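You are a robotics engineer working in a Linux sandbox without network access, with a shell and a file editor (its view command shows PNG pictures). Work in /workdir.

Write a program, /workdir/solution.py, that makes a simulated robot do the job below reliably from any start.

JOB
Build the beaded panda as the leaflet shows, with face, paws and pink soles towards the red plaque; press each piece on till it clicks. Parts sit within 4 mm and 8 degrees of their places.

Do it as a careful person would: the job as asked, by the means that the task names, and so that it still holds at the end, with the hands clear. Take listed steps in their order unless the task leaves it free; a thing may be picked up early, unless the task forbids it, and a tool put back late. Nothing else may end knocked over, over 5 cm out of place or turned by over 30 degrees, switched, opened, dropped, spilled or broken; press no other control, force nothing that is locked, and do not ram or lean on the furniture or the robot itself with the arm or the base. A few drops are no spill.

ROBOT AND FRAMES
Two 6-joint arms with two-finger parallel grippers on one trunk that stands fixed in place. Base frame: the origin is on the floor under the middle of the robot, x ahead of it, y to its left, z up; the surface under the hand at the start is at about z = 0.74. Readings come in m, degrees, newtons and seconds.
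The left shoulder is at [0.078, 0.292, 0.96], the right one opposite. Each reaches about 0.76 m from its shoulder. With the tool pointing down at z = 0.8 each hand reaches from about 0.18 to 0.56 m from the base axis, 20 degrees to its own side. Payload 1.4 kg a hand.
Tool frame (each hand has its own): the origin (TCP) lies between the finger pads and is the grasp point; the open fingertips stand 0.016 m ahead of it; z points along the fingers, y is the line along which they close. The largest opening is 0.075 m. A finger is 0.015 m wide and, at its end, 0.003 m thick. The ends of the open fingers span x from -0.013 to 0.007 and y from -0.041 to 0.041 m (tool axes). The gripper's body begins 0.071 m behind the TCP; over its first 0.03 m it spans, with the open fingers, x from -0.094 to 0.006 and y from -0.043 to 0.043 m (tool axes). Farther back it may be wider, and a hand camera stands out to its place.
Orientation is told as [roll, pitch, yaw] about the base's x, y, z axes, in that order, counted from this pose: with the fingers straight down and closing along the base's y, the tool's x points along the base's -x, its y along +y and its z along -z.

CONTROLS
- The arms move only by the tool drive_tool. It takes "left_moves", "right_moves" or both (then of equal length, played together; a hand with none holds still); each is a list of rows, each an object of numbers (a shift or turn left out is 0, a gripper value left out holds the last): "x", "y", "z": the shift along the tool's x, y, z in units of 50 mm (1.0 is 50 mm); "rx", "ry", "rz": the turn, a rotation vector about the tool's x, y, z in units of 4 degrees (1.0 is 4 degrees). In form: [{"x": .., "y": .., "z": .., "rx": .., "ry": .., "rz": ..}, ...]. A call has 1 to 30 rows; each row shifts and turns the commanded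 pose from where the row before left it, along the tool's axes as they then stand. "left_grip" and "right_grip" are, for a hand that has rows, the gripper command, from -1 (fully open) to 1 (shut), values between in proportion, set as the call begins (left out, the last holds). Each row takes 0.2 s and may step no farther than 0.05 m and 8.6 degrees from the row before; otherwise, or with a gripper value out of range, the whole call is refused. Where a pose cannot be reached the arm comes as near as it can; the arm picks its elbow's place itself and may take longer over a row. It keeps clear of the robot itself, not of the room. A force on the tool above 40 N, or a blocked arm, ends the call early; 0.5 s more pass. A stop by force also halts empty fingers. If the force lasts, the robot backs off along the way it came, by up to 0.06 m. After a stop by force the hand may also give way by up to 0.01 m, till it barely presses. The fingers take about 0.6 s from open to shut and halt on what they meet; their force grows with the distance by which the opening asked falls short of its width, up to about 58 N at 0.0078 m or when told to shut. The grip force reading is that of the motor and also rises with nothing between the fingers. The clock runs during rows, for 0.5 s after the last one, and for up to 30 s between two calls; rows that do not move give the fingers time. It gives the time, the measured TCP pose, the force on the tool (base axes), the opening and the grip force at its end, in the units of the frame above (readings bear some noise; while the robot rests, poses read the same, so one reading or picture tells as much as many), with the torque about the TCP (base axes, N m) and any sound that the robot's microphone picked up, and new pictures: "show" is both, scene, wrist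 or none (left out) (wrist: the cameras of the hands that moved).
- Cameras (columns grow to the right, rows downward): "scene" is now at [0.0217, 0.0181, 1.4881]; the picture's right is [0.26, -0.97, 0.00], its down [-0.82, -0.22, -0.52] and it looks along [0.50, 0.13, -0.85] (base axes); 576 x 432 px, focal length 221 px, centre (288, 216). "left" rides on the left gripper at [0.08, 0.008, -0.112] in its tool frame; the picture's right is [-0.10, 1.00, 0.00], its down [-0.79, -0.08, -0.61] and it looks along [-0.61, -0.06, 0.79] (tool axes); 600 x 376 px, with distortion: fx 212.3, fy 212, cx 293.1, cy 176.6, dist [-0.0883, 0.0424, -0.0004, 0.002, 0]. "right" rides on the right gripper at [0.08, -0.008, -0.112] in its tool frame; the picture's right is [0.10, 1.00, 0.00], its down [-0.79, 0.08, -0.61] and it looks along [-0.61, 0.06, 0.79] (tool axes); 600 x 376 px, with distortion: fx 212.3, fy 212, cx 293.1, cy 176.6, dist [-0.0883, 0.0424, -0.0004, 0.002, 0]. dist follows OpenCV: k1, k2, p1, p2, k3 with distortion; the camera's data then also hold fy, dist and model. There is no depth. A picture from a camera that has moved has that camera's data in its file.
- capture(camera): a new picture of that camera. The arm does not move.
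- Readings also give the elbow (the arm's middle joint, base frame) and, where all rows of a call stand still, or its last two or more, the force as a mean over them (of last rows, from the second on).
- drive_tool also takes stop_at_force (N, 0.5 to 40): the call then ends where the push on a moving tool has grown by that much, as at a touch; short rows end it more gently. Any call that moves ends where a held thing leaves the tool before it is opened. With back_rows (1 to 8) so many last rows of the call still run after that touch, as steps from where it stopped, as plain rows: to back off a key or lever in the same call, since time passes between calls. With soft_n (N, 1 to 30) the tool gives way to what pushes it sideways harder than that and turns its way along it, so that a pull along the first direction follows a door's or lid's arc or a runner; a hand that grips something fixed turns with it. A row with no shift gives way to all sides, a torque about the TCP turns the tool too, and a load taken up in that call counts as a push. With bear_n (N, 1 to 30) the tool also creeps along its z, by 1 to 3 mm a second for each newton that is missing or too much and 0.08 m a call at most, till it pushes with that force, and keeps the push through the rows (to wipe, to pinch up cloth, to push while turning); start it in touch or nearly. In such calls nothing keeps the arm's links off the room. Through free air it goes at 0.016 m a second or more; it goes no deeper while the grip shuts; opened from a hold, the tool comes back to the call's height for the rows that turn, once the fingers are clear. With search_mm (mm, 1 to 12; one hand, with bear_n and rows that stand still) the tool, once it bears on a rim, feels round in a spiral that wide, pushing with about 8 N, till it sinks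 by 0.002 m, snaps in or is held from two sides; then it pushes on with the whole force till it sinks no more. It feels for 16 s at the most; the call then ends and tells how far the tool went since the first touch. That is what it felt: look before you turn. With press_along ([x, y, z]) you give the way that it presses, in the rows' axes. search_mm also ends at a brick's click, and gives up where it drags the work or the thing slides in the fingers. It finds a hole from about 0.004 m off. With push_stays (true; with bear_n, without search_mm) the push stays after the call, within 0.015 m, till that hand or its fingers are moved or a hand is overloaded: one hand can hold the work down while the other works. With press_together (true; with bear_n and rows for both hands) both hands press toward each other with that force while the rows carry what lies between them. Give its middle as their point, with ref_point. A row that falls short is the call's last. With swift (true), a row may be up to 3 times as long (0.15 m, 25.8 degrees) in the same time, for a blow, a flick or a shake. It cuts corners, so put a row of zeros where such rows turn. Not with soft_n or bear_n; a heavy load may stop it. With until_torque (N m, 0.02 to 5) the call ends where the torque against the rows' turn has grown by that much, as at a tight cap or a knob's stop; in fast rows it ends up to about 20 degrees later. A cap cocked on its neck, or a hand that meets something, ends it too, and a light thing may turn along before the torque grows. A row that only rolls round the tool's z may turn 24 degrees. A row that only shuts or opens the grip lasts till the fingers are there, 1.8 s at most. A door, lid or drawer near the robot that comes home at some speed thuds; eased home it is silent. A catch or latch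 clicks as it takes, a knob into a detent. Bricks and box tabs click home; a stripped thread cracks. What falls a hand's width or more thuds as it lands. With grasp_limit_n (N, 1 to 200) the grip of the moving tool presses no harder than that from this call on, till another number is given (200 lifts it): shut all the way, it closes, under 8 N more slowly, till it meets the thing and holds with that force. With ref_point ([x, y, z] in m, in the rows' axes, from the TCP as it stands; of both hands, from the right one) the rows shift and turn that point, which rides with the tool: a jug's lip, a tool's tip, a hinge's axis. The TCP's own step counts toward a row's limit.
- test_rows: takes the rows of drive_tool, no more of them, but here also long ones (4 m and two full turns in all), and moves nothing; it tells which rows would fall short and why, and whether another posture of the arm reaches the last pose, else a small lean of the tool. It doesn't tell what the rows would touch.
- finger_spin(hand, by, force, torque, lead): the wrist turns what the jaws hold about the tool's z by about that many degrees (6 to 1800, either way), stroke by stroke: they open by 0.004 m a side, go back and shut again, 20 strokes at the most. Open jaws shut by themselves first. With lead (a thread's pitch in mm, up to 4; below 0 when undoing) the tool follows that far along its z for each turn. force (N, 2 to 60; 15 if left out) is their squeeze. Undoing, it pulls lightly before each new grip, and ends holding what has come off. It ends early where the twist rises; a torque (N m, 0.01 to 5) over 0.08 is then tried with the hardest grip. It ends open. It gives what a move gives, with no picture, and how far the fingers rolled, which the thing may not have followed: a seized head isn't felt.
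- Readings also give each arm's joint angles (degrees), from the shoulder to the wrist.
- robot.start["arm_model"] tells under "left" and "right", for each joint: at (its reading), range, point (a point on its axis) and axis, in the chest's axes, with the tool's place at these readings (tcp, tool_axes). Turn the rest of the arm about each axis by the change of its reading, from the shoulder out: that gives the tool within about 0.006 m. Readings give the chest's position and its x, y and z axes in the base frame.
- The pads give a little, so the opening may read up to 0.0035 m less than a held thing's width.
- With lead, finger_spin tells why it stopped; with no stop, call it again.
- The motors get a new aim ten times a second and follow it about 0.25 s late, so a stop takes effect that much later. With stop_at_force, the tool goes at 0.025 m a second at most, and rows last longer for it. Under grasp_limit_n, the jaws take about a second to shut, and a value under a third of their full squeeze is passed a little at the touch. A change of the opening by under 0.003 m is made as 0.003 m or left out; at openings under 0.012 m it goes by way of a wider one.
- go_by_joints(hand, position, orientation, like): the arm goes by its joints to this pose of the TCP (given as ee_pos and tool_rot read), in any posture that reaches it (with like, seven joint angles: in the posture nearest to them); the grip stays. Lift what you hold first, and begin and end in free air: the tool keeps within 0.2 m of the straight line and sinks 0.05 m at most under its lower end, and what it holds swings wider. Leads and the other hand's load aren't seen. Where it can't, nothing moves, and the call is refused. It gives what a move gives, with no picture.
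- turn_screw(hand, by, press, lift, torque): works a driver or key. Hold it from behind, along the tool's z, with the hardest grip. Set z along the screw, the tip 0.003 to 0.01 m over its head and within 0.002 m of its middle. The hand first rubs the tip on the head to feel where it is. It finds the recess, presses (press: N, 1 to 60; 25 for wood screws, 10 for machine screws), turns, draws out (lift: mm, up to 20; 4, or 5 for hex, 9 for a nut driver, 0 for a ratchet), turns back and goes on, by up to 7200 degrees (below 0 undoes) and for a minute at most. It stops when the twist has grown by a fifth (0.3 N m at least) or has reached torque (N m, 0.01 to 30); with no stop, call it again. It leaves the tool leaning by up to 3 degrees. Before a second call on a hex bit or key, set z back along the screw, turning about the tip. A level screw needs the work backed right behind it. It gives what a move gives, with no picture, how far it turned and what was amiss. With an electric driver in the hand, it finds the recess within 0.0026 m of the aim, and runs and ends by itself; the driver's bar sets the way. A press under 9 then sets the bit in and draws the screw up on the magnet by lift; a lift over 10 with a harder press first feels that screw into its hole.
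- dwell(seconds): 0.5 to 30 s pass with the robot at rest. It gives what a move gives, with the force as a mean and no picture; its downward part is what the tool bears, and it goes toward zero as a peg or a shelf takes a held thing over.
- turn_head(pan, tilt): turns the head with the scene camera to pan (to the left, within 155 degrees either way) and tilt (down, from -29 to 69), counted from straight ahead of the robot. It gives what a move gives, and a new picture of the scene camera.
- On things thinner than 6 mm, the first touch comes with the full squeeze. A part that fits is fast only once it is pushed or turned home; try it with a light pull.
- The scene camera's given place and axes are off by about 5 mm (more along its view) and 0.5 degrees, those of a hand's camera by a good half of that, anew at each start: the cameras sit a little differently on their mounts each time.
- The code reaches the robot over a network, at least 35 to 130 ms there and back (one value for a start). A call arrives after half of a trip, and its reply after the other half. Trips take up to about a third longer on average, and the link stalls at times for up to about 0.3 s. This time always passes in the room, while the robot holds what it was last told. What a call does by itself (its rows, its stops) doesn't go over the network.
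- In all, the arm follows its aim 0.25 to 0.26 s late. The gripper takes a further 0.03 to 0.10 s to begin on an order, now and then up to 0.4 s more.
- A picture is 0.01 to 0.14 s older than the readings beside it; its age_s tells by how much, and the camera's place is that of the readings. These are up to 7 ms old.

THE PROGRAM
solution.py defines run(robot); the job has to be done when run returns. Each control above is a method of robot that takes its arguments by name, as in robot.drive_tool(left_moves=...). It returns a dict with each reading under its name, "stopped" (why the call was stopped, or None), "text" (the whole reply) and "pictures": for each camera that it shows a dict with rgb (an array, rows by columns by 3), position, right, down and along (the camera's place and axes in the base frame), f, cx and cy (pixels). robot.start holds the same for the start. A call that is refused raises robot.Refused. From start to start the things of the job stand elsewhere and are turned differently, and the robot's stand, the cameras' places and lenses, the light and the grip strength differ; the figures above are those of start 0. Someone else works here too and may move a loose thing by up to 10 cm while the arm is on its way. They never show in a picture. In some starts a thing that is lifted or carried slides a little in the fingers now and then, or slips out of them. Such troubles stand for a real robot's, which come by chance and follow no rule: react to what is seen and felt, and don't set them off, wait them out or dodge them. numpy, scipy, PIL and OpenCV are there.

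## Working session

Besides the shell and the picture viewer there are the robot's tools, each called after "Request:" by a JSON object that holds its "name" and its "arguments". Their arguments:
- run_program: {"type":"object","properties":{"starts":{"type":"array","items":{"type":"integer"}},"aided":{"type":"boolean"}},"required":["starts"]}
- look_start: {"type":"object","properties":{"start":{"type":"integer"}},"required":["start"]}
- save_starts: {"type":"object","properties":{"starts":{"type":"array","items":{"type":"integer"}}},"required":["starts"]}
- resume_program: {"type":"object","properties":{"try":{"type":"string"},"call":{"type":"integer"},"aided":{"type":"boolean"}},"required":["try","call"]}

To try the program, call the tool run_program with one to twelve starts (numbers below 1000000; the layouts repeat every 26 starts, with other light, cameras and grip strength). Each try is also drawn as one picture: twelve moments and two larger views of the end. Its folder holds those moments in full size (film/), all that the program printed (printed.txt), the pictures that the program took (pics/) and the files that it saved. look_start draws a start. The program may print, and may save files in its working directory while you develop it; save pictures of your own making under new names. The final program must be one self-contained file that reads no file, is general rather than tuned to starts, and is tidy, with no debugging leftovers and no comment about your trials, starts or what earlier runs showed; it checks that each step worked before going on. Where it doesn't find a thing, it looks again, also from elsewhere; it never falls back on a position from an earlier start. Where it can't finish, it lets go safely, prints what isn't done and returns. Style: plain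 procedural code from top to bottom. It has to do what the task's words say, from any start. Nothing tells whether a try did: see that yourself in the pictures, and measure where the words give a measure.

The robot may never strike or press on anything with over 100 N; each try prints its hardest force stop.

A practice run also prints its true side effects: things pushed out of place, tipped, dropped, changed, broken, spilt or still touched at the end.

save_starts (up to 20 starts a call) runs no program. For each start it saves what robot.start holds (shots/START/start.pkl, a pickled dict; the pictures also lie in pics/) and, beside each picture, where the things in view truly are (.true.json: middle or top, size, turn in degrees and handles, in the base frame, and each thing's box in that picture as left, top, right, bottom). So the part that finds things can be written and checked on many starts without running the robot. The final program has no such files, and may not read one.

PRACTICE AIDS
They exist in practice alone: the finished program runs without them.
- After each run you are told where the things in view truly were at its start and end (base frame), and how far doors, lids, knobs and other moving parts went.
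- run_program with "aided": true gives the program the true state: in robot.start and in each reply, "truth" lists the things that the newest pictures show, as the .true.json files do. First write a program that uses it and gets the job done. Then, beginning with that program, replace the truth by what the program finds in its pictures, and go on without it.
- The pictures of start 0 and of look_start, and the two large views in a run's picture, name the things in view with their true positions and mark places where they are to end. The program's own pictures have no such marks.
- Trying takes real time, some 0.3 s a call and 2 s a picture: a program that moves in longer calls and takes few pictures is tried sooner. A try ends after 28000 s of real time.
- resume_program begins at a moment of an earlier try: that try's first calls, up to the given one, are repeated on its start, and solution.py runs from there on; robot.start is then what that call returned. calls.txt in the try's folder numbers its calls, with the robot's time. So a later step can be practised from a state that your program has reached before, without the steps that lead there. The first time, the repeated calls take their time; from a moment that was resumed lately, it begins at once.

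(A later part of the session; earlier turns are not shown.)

```bash
cd /workdir; wc src/*.py; cat src/50_motion.py
```

```text
   111    567   4014 src/10_geometry.py
   108    787   5445 src/20_shapes.py
   296   2130  16149 src/30_vision.py
   118    724   5812 src/40_estimate.py
   253   1385  11239 src/50_motion.py
   212   1563  12469 src/60_scene.py
   152   1072   8807 src/70_locate.py
   197   1663  12823 src/72_toppled.py
   215   1840  13098 src/75_plan.py
   237   1340  10726 src/80_handle.py
   161    744   6723 src/90_main.py
  2060  13815 107305 total


# ---------------------------------------------------------------- moving
# A stance is (x, y, z, heading, tilt): the fingers close along a level line and lean by tilt towards the heading.

WORLD = {}
OPEN = 0.075
CELL = 2 * MM
CORNER = np.array([0.0, -0.7])
GRID = (480, 750)
MARGINS = np.array([1, 2, 4, 7])
SHELF = (0.147, 0.89)
BULGES = np.array([(59, 0, -166, 40), (0, 33, -14, 28), (0, -33, -14, 28), (7, 48, -50, 20), (7, -48, -50, 20), (-65, 0, -114, 78)]) * MM


class Trouble(Exception):
    """A step went wrong and has to be begun again."""


class NoWay(Trouble):
    """The arm can't move as it should."""


def pose_of(stance):
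    stance = np.asarray(stance, float)
    return frame(stance[..., :3], stance[..., 3:4] * Z) @ frame(turn=(np.pi - stance[..., 4:5]) * Y)


def stance_of(T):
    heading = np.arctan2(-T[0, 1], T[1, 1])
    return np.r_[T[:3, 3], heading, np.arctan2(T[0, 2] * np.cos(heading) + T[1, 2] * np.sin(heading), -T[2, 2])]


def raised(T, height):
    return frame(height * Z) @ T


def tool_reading(hand):
    reply = WORLD["reply"]
    turn = Rotation.from_euler("xyz", reply[hand + "_tool_rot"], degrees=True) * Rotation.from_rotvec(np.pi * Y)
    return frame(reply[hand + "_ee_pos"], turn.as_rotvec())


def joints_now(hand):
    return backward(hand, tool_reading(hand))


def tool_now(hand):
    return true_tool(hand, joints_now(hand))


def opening_now(hand):
    return WORLD["reply"][hand + "_grip_width"]


def hear(reply):
    WORLD["reply"] = reply
    WORLD["clicked"] |= "snap" in str(reply.get("heard"))
    return reply


def send(hand, rows, **extra):
    return hear(WORLD["robot"].drive_tool(**{hand + "_moves": rows}, **extra))


def jump(hand, joints):
    """Moves through free air to these joint readings, and so makes the commanded pose known."""
    T = forward(hand, joints)[0]
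    angles = Rotation.from_matrix(T[:3, :3] @ np.diag([-1, 1, -1])).as_euler("xyz", degrees=True)
    try:
        hear(WORLD["robot"].go_by_joints(hand=hand, position=T[:3, 3].tolist(), orientation=angles.tolist()))
    except WORLD["robot"].Refused:
        T = tool_reading(hand)
    ARMS[hand].update(command=T, lag=np.zeros(6), goal=None)


def rows_along(hand, path, step, turn):
    """Rows of at most this step that lead the command through these joint readings, and where they leave it."""
    if not np.isfinite(path).all():
        raise NoWay("a pose is out of reach")
    command, rows = ARMS[hand]["command"], []
    for joints in path:
        start = command
        way = between(start, forward(hand, joints)[0])
        count = int(max(np.linalg.norm(way[:3]) / step, np.linalg.norm(way[3:]) / turn)) + 1
        for k in range(1, count + 1):
            T = start @ nudge(way * k / count)
            row = between(command, T) / np.repeat([50 * MM, 4 * DEG], 3)
            rows.append(dict(zip(("x", "y", "z", "rx", "ry", "rz"), row.tolist())))
            command = T
    return rows, command


def in_reach(hand, path):
    """Asks the robot whether it can follow these joint readings."""
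    path = [path[k] for k in np.unique(np.linspace(0, len(path) - 1, 14).round().astype(int))]
    rows = rows_along(hand, path, 1.0, np.pi)[0]
    return "fall short" not in WORLD["robot"].test_rows(**{hand + "_moves": rows})["text"]


def drive(hand, path, step=25 * MM, opening=None):
    """Leads the command through these joint readings."""
    rows, ARMS[hand]["command"] = rows_along(hand, path, step, min(2.5 * DEG + step * 3, 8 * DEG))
    rows += [{}] * (4 if opening is not None else 0)
    extra = {} if opening is None else {hand + "_grip": float(np.clip(1 - 2 * opening / OPEN, -1, 1))}
    for first in range(0, len(rows), 30):
        reply = send(hand, rows[first:first + 30], **extra)
        if reply["stopped"] or "out of reach" in reply["text"]:
            jump(hand, joints_now(hand))
            raise Trouble(reply["stopped"]) if reply["stopped"] else NoWay("a move fell short")


def ease(hand, T):
    """A short move to a true tool frame. What the soft joints lagged behind the last one is made up for."""
    arm = ARMS[hand]
    if arm["goal"] is not None:
        arm["lag"] = np.clip(arm["lag"] + 0.8 * (arm["goal"] - joints_now(hand)), -4 * DEG, 4 * DEG)
    arm["goal"] = joints_for(hand, T)
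    drive(hand, [arm["goal"] + arm["lag"]], step=6 * MM)


def load_of(hand):
    """The shape of what the hand holds, in the tool's frame."""
    held = ARMS[hand]["held"]
    return moved(mount(hand) @ held["frame"], SHAPES[held["name"]]) if held else []


def bulk_of(hand, opening):
    """Points all over the hand and its load, in the tool's frame."""
    return np.vstack([hand_points(opening), hand_points(opening_now(hand)), cloud(load_of(hand), 5 * MM)])


def snapshot(hand):
    """A picture of the hand's camera, taken once the arm has come to rest."""
    for _ in range(4):
        before = tool_reading(hand)
        picture = send(hand, [{}], show="wrist")["pictures"][hand]
        if np.linalg.norm(between(before, tool_reading(hand)) * np.repeat([1, 0.15], 3)) < 0.6 * MM:
            break
    hiding = moved(np.linalg.inv(mount(hand)), gripper(opening_now(hand)))
    return dict(picture, table=table_tint(picture["rgb"][:260:3, ::3]), joints=joints_now(hand), camera=tool_now(hand) @ mount(hand),
                opening=opening_now(hand), load=load_of(hand), hidden=covered(picture, hiding), maps={}, slack=1)


def cells(points):
    index = ((points[..., :2] - CORNER) / CELL).astype(int)
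    return index[..., 0].clip(0, GRID[0] - 1), index[..., 1].clip(0, GRID[1] - 1)


def relief(points, ground=TABLE):
    """Height maps of these points, widened by each of the margins."""
    heights = np.zeros(GRID, np.float32) + np.float32(ground)
    heights[:int(SHELF[0] / CELL) + 1] = SHELF[1]
    np.maximum.at(heights, cells(points), points[:, 2].astype(np.float32))
    heights = cv2.morphologyEx(heights, cv2.MORPH_CLOSE, disc(1))
    return np.array([cv2.dilate(heights, disc(margin)) for margin in MARGINS])


def clearance(T, points, maps):
    """For each frame, how many of the margins these points keep from everything below and beside them."""
    placed = carry(T.astype(np.float32), points.astype(np.float32))
    rows, columns = cells(placed)
    return sum(np.all(placed[..., 2] > heights[rows, columns], -1).astype(int) for heights in maps)


def pushing(hand, joints, point, force):
    """The command that makes the soft joints push straight down at a point with this force."""
    screws = forward(hand, joints)[1]
    return joints - force * (screws[..., 2, :] + screws[..., 3, :] * point[1] - screws[..., 4, :] * point[0]) / STIFFNESS


def joint_room(hand, T):
    return room_at(hand, joints_for(hand, T))


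def room_at(hand, joints):
    """How far the joints may turn from these readings till they reach a limit or the hand meets the trunk."""
    room = np.nan_to_num(np.minimum(joints - LOWEST, HIGHEST - joints).min(-1), nan=-1)
    x, y, z = np.moveaxis(carry(forward(hand, np.nan_to_num(joints))[0], BULGES[:, :3]), -1, 0)
    shelf = np.hypot((x - SHELF[0]).clip(0), (z - SHELF[1]).clip(0))
    post = np.hypot((np.hypot(x - SHOULDER[hand][0], y - SHOULDER[hand][1]) - 0.05).clip(0), (z - 1.02).clip(0))
    return np.minimum(room, (np.minimum(shelf, post) - BULGES[:, 3]).min(-1) / 0.15)


def routes(hand, start, goal, points, maps):
    """Clear ways between two stances, the best first, each a list of tool frames; they run in arcs about the shoulder."""
    centre = SHOULDER[hand][:2]
    ends = np.array([start, goal])
    bearing = np.arctan2(*(ends[:, :2] - centre).T[::-1])
    ends = np.c_[np.hypot(*(ends[:, :2] - centre).T), bearing, ends[:, 2], wrap(ends[:, 3] - bearing), ends[:, 4]]
    plans = [ends]
    for height, pull, bow in combos([0, 20, 45, 70, 100, 140, 180], [0, 40, 90, 160], [0, -90, 90]) * MM:
        turns = ends.copy()
        turns[:, 2] = np.maximum(ends[:, 2], ends[:, 2].min() + height)
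        turns[:, 0] = np.minimum(ends[:, 0], ends[:, 0].max() - pull)
        middle = [turns.mean(0) + [bow, 0, 0, 0, 0]] if bow else []
        plans.append(np.array([ends[0], turns[0], *middle, turns[1], ends[1]]))
    scale = np.array([1, 0.45, 1.5, 0.1, 0.15])
    plans.sort(key=lambda plan: np.linalg.norm(np.diff(plan, axis=0) * scale, axis=1).sum())
    tight = []
    for plan in plans:
        legs = [np.linspace(a, b, int(np.linalg.norm((b - a) * scale) / (12 * MM)) + 2)[1:]
                for a, b in zip(plan, plan[1:]) if np.any(a != b) or len(plan) == 2] or [plan[-1:]]
        legs = [pose_of(np.c_[centre + leg[:, :1] * np.c_[np.cos(leg[:, 1]), np.sin(leg[:, 1])], leg[:, 2], leg[:, 3] + leg[:, 1], leg[:, 4]])
                for leg in legs]
        poses = np.concatenate(legs)
        # The hand may be nearer to things at the two ends than on the way.
        from_end = np.minimum(np.arange(len(poses)), np.arange(len(poses))[::-1])
        if np.any(joint_room(hand, poses) < np.where(from_end < 2, -0.5, 1) * DEG):
            continue
        kept = clearance(raised(poses, -np.minimum(from_end, 3)[:, None] * 4 * MM), points, maps)
        score = (kept + np.maximum(2 - from_end, 0) * (kept > 0)).min()
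        way = np.concatenate([np.concatenate([leg[:-1][::-2][::-1], leg[-1:], leg[-1:]]) for leg in legs])[:-1]
        if score >= len(MARGINS):
            yield way
        elif score >= 2:
            tight.append((-score, len(tight), way))
    yield from (way for _, _, way in sorted(tight))


def travel(hand, T, opening=None):
    """Rises till the hand is clear, and moves by a clear way to a true tool frame."""
    points, maps = bulk_of(hand, opening or opening_now(hand)), WORLD["airways"]
    escape = raised(tool_now(hand), np.arange(16)[:, None] * 10 * MM)
    escape = escape[:1 + np.argmax((clearance(escape, points, maps) >= 2) & (joint_room(hand, escape) > 0))]
    for way in islice(routes(hand, stance_of(escape[-1]), stance_of(T), points, maps), 8):
        path = list(joints_for(hand, np.concatenate([escape[1:], way[:-1], T[None]])))
        if in_reach(hand, path):
            break
    else:
        raise NoWay("no clear way for the " + hand + " hand")
    ARMS[hand].update(lag=np.zeros(6), goal=path[-1])
    drive(hand, path, 16 * MM if ARMS[hand]["held"] else 35 * MM, opening)
    if np.linalg.norm(between(tool_now(hand), T)[:3]) > 40 * MM:
        jump(hand, joints_now(hand))
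        raise Trouble("the " + hand + " hand did not get where it was sent")


def parked(hand):
    side = np.sign(SHOULDER[hand][1])
    return pose_of([0.23, 0.47 * side, 1.0, 45 * DEG * side, 12 * DEG])


def park(hand):
    """Takes a hand out of the scene camera's way; where the maps show no way, it folds up first and then swings aside."""
    if np.linalg.norm(between(tool_now(hand), parked(hand))[:3]) < 30 * MM:
        return
    try:
        travel(hand, parked(hand), None if ARMS[hand]["held"] else OPEN)
    except NoWay:
        start, goal = joints_now(hand), joints_for(hand, parked(hand))
        high = np.where([1, 0, 0, 0, 1, 1], start, joints_for(hand, raised(parked(hand), 0.1)))
        drive(hand, list(np.linspace(start.clip(LOWEST, HIGHEST), high, 30)[2:]) + list(np.linspace(high, goal, 12)), 30 * MM)
```

```bash
cd /workdir; cat src/75_plan.py; cat /tmp/t8.py
```

```text
# ---------------------------------------------------------------- planning
# The steps of the leaflet, each with its places in the plinth's frame, in mm.

STEPS = [("body", [(-12, 2, 22)]), ("foot", [(-34, -38, 22), (10, -38, 22)]), ("tail", [(-12, 44, 22)]), ("yoke", [(-12, 2, 72.5)]),
         ("head", [(-12, 2, 91.7)]), ("ear", [(-29, 2, 133.7), (5, 2, 133.7)]), ("stalk", [(50, -13, 22)]), ("sprig", [(50, -13, 138)])]
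# Where a part is gripped: at this height, with the fingertips no lower than that, and how wide it is there.
GRIPS = {"body": (24.5, 8, 55), "foot": (9.4, 2.5, 23), "tail": (9, 2.5, 19.5), "yoke": (8, 2.0, 55), "head": (20.7, 6, 54),
         "ear": (7.1, 2.0, 21.5), "stalk": (103, 85, 11), "sprig": (13, 8.5, 16)}
# What it costs to close the fingers at an angle to a part's x axis, in steps of 15 degrees up to 90.
SKEW = {"foot": [0, 3, 9, np.inf, np.inf, 9, 4], "yoke": [0, 5, 12] + [np.inf] * 4, "head": [0, 1, 2, 3, 5, np.inf, np.inf]}
HEADINGS = np.arange(24) * 15 * DEG
TILTS = np.arange(-30, 51, 10) * DEG
HOVER = 62 * MM


def pad_depth(height, floor, tilts):
    """How far ahead of the tool's origin a point at this height is gripped, for the fingertips to stay above the floor."""
    tips = (17 * np.cos(tilts) + 5.5 * np.abs(np.sin(tilts))) * MM
    return (np.maximum(floor + tips - height, 3 * MM) + 3 * MM * np.sin(tilts)) / (np.cos(tilts) + 0.2 * np.sin(tilts))


def tool_frames(depths, tilts):
    """Tool frames, by heading and tilt, that have the origin between their pads at these depths."""
    poses = pose_of(np.c_[np.zeros((len(HEADINGS) * len(tilts), 3)), combos(HEADINGS, tilts)]).reshape(len(HEADINGS), len(tilts), 4, 4)
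    return poses @ frame(-np.c_[0.2 * depths - 3 * MM, 0 * depths, depths])


def grasps(name):
    """The tool's frames in the part's frame, by heading and tilt; after every other refusal the fingertips stay higher."""
    height, floor, _ = np.array(GRIPS[name]) * MM
    depths = pad_depth(height, floor, TILTS)
    depths += np.clip(13 * MM - depths, 0, 2 * MM) * (WORLD["refusals"] % 2)
    return frame(height * Z + (name == "yoke") * 2 * MM * Y) @ tool_frames(depths, TILTS)


def stretch(hand, poses):
    """What it costs the arm to come down to these tool frames; infinite where it cannot."""
    hover = np.maximum(TABLE + HOVER + 15 * MM - poses[..., 2:3, 3], 35 * MM)
    room = np.minimum(joint_room(hand, poses), joint_room(hand, raised(poses, hover)) + 2 * DEG)
    return np.where((room > 4 * DEG) & (hand in usable_hands()), 4 * ramp(room, 18 * DEG, 4 * DEG) ** 2, np.inf)


def crowding(poses, opening, maps, need):
    kept = clearance(poses, hand_points(opening), maps)
    return np.where(kept >= need, np.array([9, 4, 1.5, 0.6, 0])[kept], np.inf)


def effort(hand, poses, opening, maps, need):
    cost = stretch(hand, poses)
    cost[np.isfinite(cost)] += crowding(poses[np.isfinite(cost)], opening, maps, need)
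    return cost


def pick_effort(hand, name, pose, maps):
    return effort(hand, pose @ grasps(name), min(GRIPS[name][2] * MM + 14 * MM, OPEN), maps, 2)


def place_effort(hand, name, pose, maps):
    """The press, too, needs room: its command lies well beyond the hand."""
    poses = pose @ grasps(name)
    cramped = room_at(hand, pushing(hand, np.nan_to_num(joints_for(hand, poses)), pose[:3, 3], 20)) < 3 * DEG
    return effort(hand, poses, GRIPS[name][2] * MM + 6 * MM, maps, 1) + 5 * cramped


def grasp_cost(name):
    """Favours a slight tilt, a grip that does not twist the part, and a camera that faces the part's front."""
    skew = np.round(np.abs(wrap(2 * HEADINGS - np.pi)) / (30 * DEG)).astype(int)
    cost = np.array(SKEW.get(name, [0] * 7))[skew] + 0.7 * (name in ("foot", "head")) * (1 - np.sin(HEADINGS)) / 2
    on_paws = np.where((name == "yoke") & (np.sin(HEADINGS) < 0)[:, None], [np.inf] * 4 + [6, 0, 0, 0, 0], 0)
    return cost[:, None] + np.array([5, 3, 1.5, 0.3, 0, 0, 0.7, 2, 5]) + on_paws


def like_turns(name):
    """The turns, in steps of the headings, that leave a part looking the same."""
    return range(0, len(HEADINGS), 1 if name == "stalk" else max(SYMMETRY.get(name, 0) // 15, 1))


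def change_to(hand):
    return 1.0 * (hand != WORLD["hand"])


def reluctance(thing, hand, shape):
    """A hand that has left a thing to the other one is asked last; after repeated troubles, chance brings new grips."""
    return 60.0 * (hand == thing["shunned"]) + RANDOM.uniform(0, np.clip(3 * (WORLD["troubles"] - 1), 0, 12), shape)


def best_transfer(name, picks, places):
    """The cost, hand, grasp and the part's turn of the cheapest way from a pick to a place, given their efforts by hand."""
    costs = np.array([[picks[hand] + grasp_cost(name) + np.roll(places[hand], -turn, 0) + 0.3 * abs(wrap(HEADINGS[turn])) + change_to(hand)
                       for turn in like_turns(name)] for hand in HANDS])
    hand, turn, heading, tilt = np.unravel_index(np.argmin(costs), costs.shape)
    return costs.min(), HANDS[hand], grasps(name)[heading, tilt], frame(turn=HEADINGS[like_turns(name)[turn]] * Z)


def free_spots(maps, radius, count):
    """Spots in the middle of the table, spread out, that have this much room round them."""
    room = ndimage.distance_transform_edt((maps[0] < TABLE + 1 * MM) & WORLD["tabletop"]) * CELL
    merit = np.minimum(room, radius + 35 * MM) - 0.15 * np.linalg.norm((SPOTS_OF_TABLE[..., :2] - [0.4, 0]) * [1.5, 1], axis=-1)
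    merit[(room < radius) | ~WORK_AREA] = -np.inf
    spots = []
    while len(spots) < count and np.isfinite(merit.max()):
        spots.append(SPOTS_OF_TABLE.reshape(-1, 3)[np.argmax(merit)])
        merit[np.linalg.norm(SPOTS_OF_TABLE - spots[-1], axis=-1) < 70 * MM] = -np.inf
    return spots


def plan_move(thing, places, maps):
    """How to bring a loose part to one of these places: straight, or by way of a free spot where it can be gripped anew."""
    name = part_of(thing["name"])
    picks = {hand: pick_effort(hand, name, part_frame(thing), maps) + reluctance(thing, hand, (len(HEADINGS), 1)) for hand in HANDS}
    goals = [{hand: place_effort(hand, name, WORLD["base"] @ frame(np.array(place) * MM), maps) for hand in HANDS} for place in places]
    plans = []
    for place, goal in zip(places, goals):
        cost, hand, grasp, turn = best_transfer(name, picks, goal)
        plans.append({"cost": cost, "hand": hand, "grasp": grasp, "place": place, "target": frame(np.array(place) * MM) @ turn})
    if min(plan["cost"] for plan in plans) > (9 if name == "stalk" else 4.5):
        for spot in free_spots(maps, 55 * MM, 10):
            there = {hand: pick_effort(hand, name, standing(*spot[:2]), maps) for hand in HANDS}
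            for turn in range(len(HEADINGS) // len(like_turns(name))):
                turned = {hand: np.roll(there[hand], -turn, 0) for hand in HANDS}
                cost, hand, grasp, again = best_transfer(name, picks, turned)
                cost += 4 + min(best_transfer(name, turned, goal)[0] for goal in goals)
                plans.append({"cost": cost, "hand": hand, "grasp": grasp, "place": None, "target": standing(*spot[:2], HEADINGS[turn]) @ again})
    return min(plans, key=lambda plan: plan["cost"])


def plan_righting(thing, maps):
    """How to turn a toppled part as near upright as one grip allows: the hand leans one way to take it, the other to put it down."""
    name, pose = part_of(thing["name"]), part_frame(thing)
    height, _, width = np.array(GRIPS[name]) * MM
    leans = np.arange(-60, 61, 5) * DEG
    steep = np.where((leans < -41 * DEG) | (leans > 46 * DEG), np.inf, 0)
    depths = pad_depth(min(height, width / 2), 2 * MM, leans)
    frames = tool_frames(depths if name == "stalk" else np.full(len(leans), depths[steep == 0].max()), leans)
    picks = frame(carry(pose, height * Z), np.arctan2(pose[1, 2], pose[0, 2]) * Z) @ frames
    sits = np.linalg.inv(picks) @ pose
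    axes = (frames[0] @ sits[:, :, None])[..., :3, 2]
    left = np.arccos(axes[..., 2].clip(-1, 1))
    faces = np.round(np.arctan2(-axes[..., 1:2], -axes[..., :1]) / HEADINGS[1]).astype(int) + np.arange(len(HEADINGS))
    skew = np.sin(HEADINGS)[:, None] ** 2 * (10 if name in ("body", "tail", "ear", "head") else 100)
    turning = (skew + steep)[..., None] + 20 * left + steep
    if name == "stalk":
        # The stalk is stood on its end at one go, or else laid down again as it was taken.
        turning = np.where(left < 8 * DEG, (skew + steep)[..., None] + 40 * left, np.where(np.eye(len(leans)), turning, np.inf))
    pick = {hand: effort(hand, picks, min(width + 14 * MM, OPEN), maps, 2) + change_to(hand) + reluctance(thing, hand, picks.shape[:2])
            for hand in HANDS}
    plans = [{"cost": np.inf}]
    for spot in free_spots(maps, (85 if name == "stalk" else 60) * MM, 8):
        there = {hand: effort(hand, frame(spot + (height if name == "stalk" else width / 2) * Z) @ frames, width + 12 * MM, maps, 2) for hand in HANDS}
        # A part that needs a second turn is put down so that a hand can lean towards its hole there.
        onward = np.min([[each[:, 20], np.roll(each[:, 4], len(HEADINGS) // 2)] for each in there.values()], (0, 1)).clip(max=12)
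        for hand in HANDS:
            costs = (pick[hand][..., None] + turning)[..., None] + there[hand].T + (left[..., None] > 15 * DEG) * onward[faces % len(HEADINGS)]
            heading, lean, second, turn = np.unravel_index(np.argmin(costs), costs.shape)
            target = frames[turn, second] @ sits[heading, lean]
            if left[heading, lean, second] < 8 * DEG:
                target = frame(turn=yaw_of(target) * Z)
            points = carry(target, np.vstack([piece for piece, _ in SHAPES[name]]))
            target = frame(spot - np.r_[(points.min(0) + points.max(0))[:2] / 2, points[:, 2].min()]) @ target
            plans.append({"cost": costs.min(), "hand": hand, "grasp": np.linalg.inv(sits[heading, lean]), "place": None, "target": target})
    return min(plans, key=lambda plan: plan["cost"])


def plan_for(thing, name, places):
    """The next move for a thing, taken as this kind of part; if there is none, the fingers may go nearer to what is round it."""
    maps, thing = chart(thing), dict(thing, name=name)
    for nearer in range(4):
        tight = np.array([cv2.erode(heights, disc(nearer)) for heights in maps])
        plan = plan_righting(thing, tight) if toppled(thing) else plan_move(thing, places, tight)
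        if np.isfinite(plan["cost"]):
            return plan
    return None


def building_effort(bases, steps):
    """What it costs to press the parts of these steps on, with the plinth at each of these frames."""
    built, total = WORLD["built"], 0
    for name, places in steps:
        for place in np.array(places) * MM:
            poses = frame(place) @ grasps(name)
            maps = relief(cloud(moved(standing(0.5, 0), built), 2.5 * MM))
            cost = crowding(standing(0.5, 0) @ poses, GRIPS[name][2] * MM + 6 * MM, maps, 1) + grasp_cost(name)
            usable = cost < cost.min() + 6
            usable[1::2] &= usable.sum() < 60
            total += np.min([stretch(hand, bases[:, None] @ poses[usable]) + cost[usable] for hand in HANDS], (0, 2)).clip(max=40)
            built = built + moved(frame(place), SHAPES[name])
    return total


def plan_shift(steps):
    """A way to slide the plinth, by the body, to where the parts of these steps go on with less effort; none if it may stay."""
    body, base = frame(np.array(STEPS[0][1][0]) * MM), WORLD["base"]
    room = ndimage.distance_transform_edt((chart(base=False)[0] < TABLE + 1 * MM) & WORLD["tabletop"]) * CELL
    moves = combos(np.arange(-120, 121, 20) * MM, np.arange(-120, 121, 20) * MM, np.array([-90, -65, -45, -26, -13, 0, 13, 26, 45, 65, 90]) * DEG)
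    lengths = np.hypot(*moves.T[:2])
    moves, lengths = moves[np.argsort(lengths + 0.05 * np.abs(moves[:, 2]))], lengths[np.argsort(lengths + 0.05 * np.abs(moves[:, 2]))]
    shares = moves[:, None] * np.linspace(0, 1, 11)[:, None]
    ways = frame(shares * [1, 1, 0]) @ base @ body @ frame(turn=shares * Z) @ np.linalg.inv(body)
    free = room[cells(carry(ways, cloud(PLINTH[:1], 12 * MM)))].min(-1)
    clear = np.all(free >= np.clip(free[0, 0], 4 * MM, 12 * MM), 1) & (free[:, -1] >= min(free[0, 0], 26 * MM)) & (ways[:, -1, 0, 3] > 0.3)
    clear[0] = True
    costs = (4 + 15 * lengths + 1.5 * np.abs(moves[:, 2]) + 2 * ((lengths > 42 * MM) | (np.abs(moves[:, 2]) > 27 * DEG)))[clear]
    costs[0] = 0
    ways = ways[clear]
    costs += building_effort(ways[:, -1], steps)
    poses = body @ grasps("body")
    for index in np.argsort(costs)[:min(np.sum(costs < costs[0]), 30)]:
        efforts = np.array([pick_effort(hand, "body", base @ body, WORLD["maps"]) + grasp_cost("body")
                            + stretch(hand, ways[index, 5::5, None, None] @ poses).sum(0) for hand in HANDS])
        hand, heading, tilt = np.unravel_index(np.argmin(efforts), efforts.shape)
        if efforts.min() < 8:
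            return {"hand": HANDS[hand], "grasp": poses[heading, tilt], "way": np.linalg.inv(base) @ ways[index]}
    return None
exec(open('/workdir/dev/cases.py').read())
import re
def setup(run,t):
    S=shots(run); s=min(S,key=lambda s:abs(s['t']-t)); h=s['hand']; ARMS[h]=s['arm']
    L=[l for l in open('runs/%s/out.txt'%run) if l[:7].strip().replace('.','').isdigit() and float(l[:7])<=t+0.1]
    n=sum('PRESSED' in l for l in L); built=list(PLINTH)
    for l,prev in zip(L,[None]+L):
        m=re.search(r'plan (?:\w+ )?(\w+) (left|right) \S+ (\(.*?\)|None) grasp \[(.*?)\] \[(.*?)\] yaw (\S+)',l)
        if m: plan=m
        if 'PRESSED' in l: built+=moved(frame(np.array(plan[5].split(),float)*MM,float(plan[6])*DEG*Z),SHAPES[plan[1]])
        if 'survey' in l: sv=l
    things=[new_thing({'stal':'stalk'}.get(n,n),standing(float(x)*MM,float(y)*MM),{n:1}) for n,x,y in re.findall(r'(\w+?)[!k?]*\((-?\d+),(-?\d+)\)',sv)]
    for th in things:
        if th['name']=='stalk' and plan[1]=='stalk': th['name']='holder'
    things=[th for th in things if th['name']!=plan[1]]
    WORLD.update(things=things,base=s['base'],built=built,clutter=np.full(GRID,TABLE),refusals=0,reply={h+'_grip_width':s['opening']})
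    update_maps()
    globals()['joints_now']=lambda hand:s['joints']
    target=frame(np.array(plan[5].split(),float)*MM,float(plan[6])*DEG*Z)
    return h,holding_at(h,(WORLD['base'] if plan[3]!='None' else frame())@target)
for a in sys.argv[1:]:
    run,t=a.split(':'); hand,T=setup(run,float(t))
    poses = raised(T, np.arange(30, 160, 4)[:, None] * MM)
    kept = clearance(raised(poses, -8 * MM), bulk_of(hand, opening_now(hand)), WORLD["airways"]); k=np.argmax(np.minimum(kept, 3)); G=poses[k]
    points,maps=bulk_of(hand,opening_now(hand)),WORLD['airways']
    escape = raised(tool_now(hand), np.arange(16)[:, None] * 10 * MM)
    print(a,hand,'hover',30+4*k,'room',joint_room(hand,G)/DEG,'kept',kept[:12],'\n escape',clearance(escape,points,maps),np.round(joint_room(hand,escape)/DEG))
    escape = escape[:1 + np.argmax((clearance(escape, points, maps) >= 2) & (joint_room(hand, escape) > 0))]
    print(' from',stance_of(escape[-1])/[MM,MM,MM,DEG,DEG],'to',stance_of(G)/[MM,MM,MM,DEG,DEG],'routes',len(list(routes(hand,stance_of(escape[-1]),stance_of(G),points,maps))),joints_for(hand,G)/DEG)
```

```bash
cd /workdir; cat src/80_handle.py src/90_main.py
```

```text
# ---------------------------------------------------------------- handling the parts

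def height_over(hand, T):
    return tool_now(hand)[2, 3] - T[2, 3]


def hover_over(hand, T, opening=None):
    """Travels to the lowest clear place straight over a tool frame."""
    poses = raised(T, np.arange(30, 160, 4)[:, None] * MM)
    kept = clearance(raised(poses, -8 * MM), bulk_of(hand, opening or opening_now(hand)), WORLD["airways"])
    travel(hand, poses[np.argmax(np.minimum(kept, 3))], opening)


def sink(hand, T, height, step=12 * MM):
    """Lets the hand down gently, straight over a tool frame, to this height. Tells whether it got there."""
    start, lagging = height_over(hand, T), 0
    for level in np.linspace(start, height, int(max(start - height, 0) / step) + 2)[1:]:
        ease(hand, raised(T, level))
        lagging = lagging + 1 if height_over(hand, T) > level + 1 * MM + step / 3 else 0
        if lagging > 1:
            return False
    return True


def settle(hand, T):
    """Corrects the hand's place till it is at a true tool frame."""
    for _ in range(4):
        if np.linalg.norm(between(tool_now(hand), T)[:3]) < 0.6 * MM:
            break
        ease(hand, T)


def rise(hand, height):
    T = tool_now(hand)
    ARMS[hand].update(lag=np.zeros(6), goal=None)
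    drive(hand, list(joints_for(hand, raised(T, np.linspace(0, height, 4)[1:, None]))), 8 * MM)


def grip(hand, opening):
    drive(hand, [], opening=opening)


def update(track, picture, what):
    """Adds a view to a track, and gives the thing's frame as it lies from there."""
    view = observe(track, picture)
    if view["match"] < 0.35:
        raise Trouble("the " + what + " has been moved")
    track["views"].append(view)
    solve(track)
    return anchored(track, view)


def fit_load(hand, picture, sizes):
    """Fits the held part, which may have moved by about so many mm and degrees: ahead, aside and up from where it is gripped."""
    held = ARMS[hand]["held"]
    part = tool_now(hand) @ mount(hand) @ held["frame"]
    pads = np.linalg.inv(part) @ frame(carry(part, middle_of(held["name"])), stance_of(tool_now(hand))[3] * Z)
    spread = adjoint(pads) @ np.diag(np.square(sizes * np.repeat([MM, DEG], 3))) @ adjoint(pads).T
    if held["name"] not in SYMMETRY or held["name"] == "stalk":
        spread[5] = spread[:, 5] = 0
    hiding = moved(np.linalg.inv(mount(hand)), gripper(picture["opening"]))
    return fit_view(picture, SHAPES[held["name"]], held["frame"], spread + np.eye(6) * 1e-9, hiding, SPOTS.get(held["name"], PLAIN))


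def grain(picture):
    """The fine detail of a picture, evened out for light and shade."""
    light = np.log(picture["rgb"].astype(np.float32).mean(-1) + 12)
    fine = cv2.GaussianBlur(light, (0, 0), 0.8) - cv2.GaussianBlur(light, (0, 0), 3)
    return fine / np.sqrt(cv2.GaussianBlur(fine * fine, (0, 0), 5) + 0.03 ** 2)


def same_beads(held, picture):
    """Whether the held part's beads lie where they lay in the last picture of it."""
    before = held["picture"]
    mask = stencil(before["hidden"].shape, [pixels(before, piece) for piece, _ in moved(held["frame"], SHAPES[held["name"]])])
    mask = (cv2.dilate(mask, disc(2)) > cv2.dilate(before["hidden"].astype(np.uint8), disc(2))).astype(np.float32)
    x, y, width, height = cv2.boundingRect(mask.astype(np.uint8))
    mask, old, new = mask[y:y + height, x:x + width], grain(before)[y:y + height, x:x + width], np.pad(grain(picture), 8)[y:y + height + 16, x:x + width + 16]
    alike = cv2.matchTemplate(new, old * mask, cv2.TM_CCORR) / np.sqrt(cv2.matchTemplate(new * new, mask, cv2.TM_CCORR) * np.sum(old * old * mask))
    return alike[7:10, 7:10].max() > max(0.38, alike.max() - 0.1)


def check_load(hand, picture):
    """Makes sure that the held part has not slid in the fingers; if it has, finds how it sits now."""
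    held = ARMS[hand]["held"]
    if abs(picture["opening"] - held["opening"]) > 4 * MM:
        raise Trouble("the " + held["name"] + " has slipped from the fingers")
    if not same_beads(held, picture):
        start, views = held["frame"], []
        for drop in np.arange(-8, 17, 4) * MM:
            held["frame"] = start @ frame(-drop * Z)
            views.append(fit_load(hand, picture, np.array([1.5, 0.5, 2, 1, 4, 2])))
            views[-1]["match"] -= 10 * abs(drop)
        held["frame"] = max(views, key=lambda view: view["match"])["frame"]
        marks = np.array([0 * Z, middle_of(held["name"])])
        if np.abs(pixels(picture, carry(start, marks)) - pixels(picture, carry(held["frame"], marks))).max() > 3:
            held["picture"] = picture
            raise Trouble("the " + held["name"] + " has slid in the fingers")
    held["picture"] = picture


def pick_up(hand, thing, track, grasp):
    """Grips a located part, lifts it, and finds how it sits in the hand."""
    name, part = part_of(thing["name"]), part_frame(dict(thing, pose=track["pose"]))
    core, whole = (np.ptp(np.vstack([piece for piece, _ in pieces]) @ grasp[:3, 1]) for pieces in (SHAPES[name][:1], SHAPES[name]))
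    opening = min(max(core, GRIPS[name][2] * MM) + 14 * MM, OPEN)
    hover_over(hand, part @ grasp, opening)
    for height in (16 * MM, 0):
        part = part_frame(dict(thing, pose=update(track, snapshot(hand), name)))
        if not sink(hand, part @ grasp, height):
            raise Trouble("the fingers met something on the way to the " + name)
    settle(hand, part @ grasp)
    grip(hand, 0)
    if not core - 5 * MM < opening_now(hand) < whole + 3 * MM:
        release(hand, opening)
        thing["misses"] += 1
        raise Trouble("the fingers did not close on the " + name)
    picture = snapshot(hand)
    sits = np.linalg.inv(tool_now(hand)) @ part
    sits[1, 3] -= carry(sits, middle_of(name))[1]
    held = ARMS[hand]["held"] = {"name": name, "frame": np.linalg.inv(mount(hand)) @ sits, "opening": opening_now(hand), "picture": picture}
    rise(hand, 45 * MM)
    WORLD["things"] = [other for other in WORLD["things"] if other is not thing] + [dict(thing, name="holder", kept=True)] * (thing["name"] == "stalk")
    update_maps()
    picture = snapshot(hand)
    held["frame"] = fit_load(hand, picture, np.array([1.5, 0.7, 0.8, 1, 1, 1 if name in ("foot", "head") else 4]))["frame"]
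    check_load(hand, picture)


def holding_at(hand, T):
    """The tool's frame at which the held part has this frame."""
    return T @ np.linalg.inv(mount(hand) @ ARMS[hand]["held"]["frame"])


def release(hand, opening):
    """Takes the load off the fingers and opens them."""
    for _ in range(3):
        try:
            drive(hand, [joints_now(hand)], 15 * MM)
            return grip(hand, opening)
        except Trouble as trouble:
            print(trouble)


def let_go(hand):
    release(hand, min(opening_now(hand) + 10 * MM, OPEN))
    ARMS[hand]["held"] = None
    rise(hand, 30 * MM)


def put_down(hand, pose):
    """Sets the held part on the table."""
    name, T = ARMS[hand]["held"]["name"], holding_at(hand, pose)
    hover_over(hand, T)
    if sink(hand, T, 8 * MM):
        sink(hand, T, -14 * MM, 3 * MM)
    let_go(hand)
    if name == "stalk":
        WORLD["fallen"].add(name)
        name = "standing stalk"
    if name not in STALKS or pose[2, 2] > 0.9:
        seen = standing(*carry(pose, middle_of(part_of(name)))[:2], yaw_of(pose))
        WORLD["things"].append(new_thing(name, pose, {name: 1}, seen=seen, known=True, kept=True))
    update_maps()


def press(hand, point):
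    """Presses down harder and harder till there is a click; the soft joints are eased off after each push."""
    joints = joints_now(hand)
    give = np.linalg.norm(between(tool_reading(hand), forward(hand, pushing(hand, joints, point, 1))[0])[:3])
    eased = 0
    for force in (5, 12, 18, 23, 28, 33):
        if WORLD["clicked"]:
            break
        forces = np.r_[np.arange(eased + 4, force, 4), [force] * 3]
        eased = min(force, 60 * MM / give)
        try:
            drive(hand, [pushing(hand, joints, point, each) for each in np.r_[forces, np.arange(force - 8, eased, -8), eased]], 22 * MM)
        except NoWay:
            eased = 0
    ARMS[hand].update(lag=np.zeros(6), goal=None)


def press_on(hand, track, target):
    """Brings the held part to its place on the tracked plinth, feels its way onto the peg and presses it home."""
    name = ARMS[hand]["held"]["name"]
    mouth = (12 if name == "stalk" else 8) * MM
    # A part that comes to rest lower than this has taken the peg.
    seated = ((8.2 if name == "head" else 5.5) + 1.5 * WORLD["refusals"]) * MM
    hover_over(hand, holding_at(hand, track["pose"] @ target))
    WORLD["clicked"] = False
    for height in (mouth + 10 * MM, mouth + 4 * MM):
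        picture = snapshot(hand)
        check_load(hand, picture)
        place = update(track, picture, "plinth") @ target
        sink(hand, holding_at(hand, place), height, 8 * MM)
    heading = stance_of(tool_now(hand))[3]
    offsets = np.array([(0, 0), (2.5, 0), (-2.5, 0), (0, 2.5), (0, -2.5), (4.5, 2), (-4.5, -2), (4.5, -2), (-4.5, 2)]) * MM
    levels = []
    for last in [False] * len(offsets) + [True]:
        offset = offsets[np.argmin(levels) if last else len(levels)]
        T = frame(carry(frame(turn=heading * Z), np.r_[offset, 0])) @ holding_at(hand, place)
        settle(hand, raised(T, mouth + 3 * MM))
        sink(hand, T, -2 * MM, 2 * MM)
        levels.append(height_over(hand, T))
        if levels[-1] < (mouth + 2 * MM if last else seated):
            press(hand, place[:3, 3])
            seated = levels[-1] - 1 * MM
        if WORLD["clicked"]:
            return
        drive(hand, [joints_now(hand)], 15 * MM)
        ease(hand, raised(T, mouth + 4 * MM))
        picture = snapshot(hand)
        check_load(hand, picture)
        place = update(track, picture, "plinth") @ target
    WORLD.update(refusals=WORLD["refusals"] + 1, doubted=name == "tail" and name in WORLD["fallen"])
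    raise Trouble("the " + name + " does not go on")


def slide_base(hand, grasp, way):
    """Takes the plinth by the body and slides it along a way."""
    track = locate_base(hand, 2, 20 * MM, spread_of(3, 1, 0.2, 2))[0]
    hover_over(hand, track["pose"] @ grasp, OPEN)
    base = update(track, snapshot(hand), "plinth")
    if not sink(hand, base @ grasp, 0):
        raise Trouble("the fingers met something on the way to the body")
    settle(hand, base @ grasp)
    grip(hand, 0)
    try:
        drive(hand, list(joints_for(hand, raised(base @ way @ grasp, 3 * MM))), 8 * MM)
        ease(hand, base @ way[-1] @ grasp)
    finally:
        WORLD.update(base=upright(tool_now(hand) @ np.linalg.inv(grasp)), base_known=False)
        release(hand, OPEN)
        update_maps()


# ---------------------------------------------------------------- the job
# WORLD["steps"] lists what is still to be built, each step with its open places.

def usable_hands():
    """A hand that can't be calibrated is left out, as long as the other one can."""
    return [hand for hand in HANDS if ARMS[hand]["failures"] < 3] or HANDS


def nearest_hand(pose):
    return min(usable_hands(), key=lambda hand: np.linalg.norm(pose[:3, 3] - SHOULDER[hand]))


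def ready(hand):
    """Tells whether a hand is calibrated; if it is not, that is done instead."""
    WORLD["hand"] = hand
    if ARMS[hand]["calibrated"]:
        return True
    calibrate(hand)
    return False


def resting_place(hand):
    """Where, and turned how, the held part is easily put down; chance has a say, so that it shows another side."""
    poses = np.array([[standing(*spot[:2], turn) for turn in HEADINGS] for spot in free_spots(WORLD["maps"], 45 * MM, 12)]).reshape(-1, 4, 4)
    held = ARMS[hand]["held"]
    for sits in (held["frame"], np.linalg.inv(grasps(held["name"])[0, 3] @ mount(hand))):
        held["frame"] = sits
        costs = effort(hand, raised(holding_at(hand, poses), 8 * MM), opening_now(hand) + 10 * MM, WORLD["maps"], 2)
        if np.isfinite(costs).any():
            return poses[np.argmin(costs + RANDOM.uniform(0, 1, len(costs)))]
        WORLD["fallen"].add(held["name"])
    raise Trouble("no room to put a part down")


def clear_hands():
    """Parks both hands and looks at the table; a part that a hand still holds is then put down."""
    for hand in HANDS:
        held = ARMS[hand]["held"]
        if held and (abs(opening_now(hand) - held["opening"]) > 4 * MM or WORLD["refusals"] > 1):
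            WORLD["fallen"].add(held["name"])
        if held and opening_now(hand) < 1 * MM:
            ARMS[hand]["held"], WORLD["lost"] = None, np.r_[tool_now(hand)[:2, 3], TABLE]
        park(hand)
    survey()
    for hand in HANDS:
        if ARMS[hand]["held"]:
            put_down(hand, resting_place(hand))
            park(hand)


def fasten(hand, track, place, target):
    """Presses the held part on, and ticks its place off once it has clicked."""
    name, places = WORLD["steps"][0]
    WORLD["clicked"] = False
    try:
        press_on(hand, track, target)
    finally:
        if WORLD["clicked"]:
            rest = [other for other in places if other != place]
            WORLD.update(steps=[(name, rest)] * bool(rest) + WORLD["steps"][1:], built=WORLD["built"] + moved(target, SHAPES[name]),
                         refusals=0, moves=0, troubles=0, searches=0)
            update_maps()
            let_go(hand)


def search(name, places):
    """Looks with a hand's camera for a part that the scene camera doesn't show: where one fell, at the plinth, all over the table."""
    aims = [WORLD[key] for key in ("lost",) if key in WORLD] + [WORLD["base"][:3, 3]]
    aims += [np.array([x, y, TABLE]) for x, y in ((0.3, 0.15), (0.55, 0.3), (0.55, -0.2), (0.3, -0.2), (0.3, 0.45))]
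    aim = aims[WORLD["searches"] % len(aims)]
    hand, pictures = nearest_hand(frame(aim)), []
    if not ready(hand):
        return
    WORLD["searches"] += 1
    WORLD["fallen"].add(name)
    rivals = [thing for thing in WORLD["things"] if thing["known"] and thing["name"] == RIVALS.get(name)]
    for thing in rivals * (len(rivals) > len(dict(WORLD["steps"]).get(RIVALS.get(name), []))):
        thing["known"] = False
    for _ in range(3):
        pictures.append(look_round(hand, aim, 0.22, pictures, steep=True))
        if spy(pictures[-1], name, places):
            break


def add_part(name, places):
    """Takes a part one move nearer to one of these places."""
    thing = max(WORLD["things"], key=lambda thing: merit(thing, name), default=None)
    if thing is None or merit(thing, name) < (0.1 if WORLD["searches"] else 0.3):
        return search(name, places)
    plan = plan_for(thing, thing["name"] if thing["name"] in STALKS else name, places)
    hand = plan["hand"] if plan else nearest_hand(thing["pose"])
    if not ready(hand):
        return
    if name in WORLD["fallen"] and name != "stalk" and thing["pose"][2, 3] < TABLE + 2 * PLINTH_TOP:
        track = locate_fallen(hand, thing)
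    if not toppled(thing):
        base = locate_base(hand, 2, 20 * MM, spread_of(3, 1, 0.2, 2))[0]
    if not toppled(thing) or name == "stalk":
        track = locate_part(hand, thing)
    if part_of(thing["name"]) != name:
        return
    plan = plan_for(thing, thing["name"], places)
    if plan is None:
        thing["misses"] += 1
        raise Trouble("no way to move the " + name)
    if plan["hand"] != hand:
        thing["shunned"] = hand
        return
    pick_up(hand, thing, track, plan["grasp"])
    if plan["place"] is None:
        put_down(hand, plan["target"])
    else:
        fasten(hand, base, plan["place"], plan["target"])


def next_move():
    """Does the next thing that the job needs: finds the plinth, slides it to where the hands get at it, or moves a part."""
    name, places = WORLD["steps"][0]
    if not WORLD["base_known"]:
        hand = nearest_hand(WORLD["base"])
        if ready(hand):
            locate_base(hand, 2, 25 * MM, spread_of(5, 1, 0.2, 4))
        return
    shift = plan_shift(WORLD["steps"][:3]) if name in ("foot", "tail") else None
    if shift is None:
        add_part(name, places)
    elif ready(shift["hand"]):
        slide_base(shift["hand"], shift["grasp"], shift["way"])


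def begin(robot):
    WORLD.update(robot=robot, reply=robot.start, clicked=False, things=[], built=PLINTH, base_seen=None, steps=STEPS, hand=HANDS[0],
                 fallen=set(), refusals=0, moves=0, troubles=0, searches=0, airways=relief(np.zeros((0, 3)), TABLE + 0.15))
    for hand in HANDS:
        ARMS[hand] = dict(first_errors(hand), mount=np.linalg.inv(tool_reading(hand)) @ camera_of(robot.start["pictures"][hand]),
                          held=None, calibrated=False, failures=0)
        jump(hand, joints_for(hand, parked(hand)))
    robot.turn_head(pan=10, tilt=57)


def run(robot):
    begin(robot)
    while WORLD["steps"] and WORLD["moves"] < 30:
        WORLD["moves"] += 1
        try:
            clear_hands()
            next_move()
        except (Trouble, robot.Refused) as trouble:
            print(trouble)
            WORLD["troubles"] += 1
            if WORLD["troubles"] % 5 == 0:
                ARMS[WORLD["hand"]]["calibrated"] = False
    for _ in range(4):
        try:
            clear_hands()
            break
        except (Trouble, robot.Refused) as trouble:
            print(trouble)
    print("Not done: " + ", ".join(name for name, _ in WORLD["steps"]) if WORLD["steps"] else "The panda is built.")
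```

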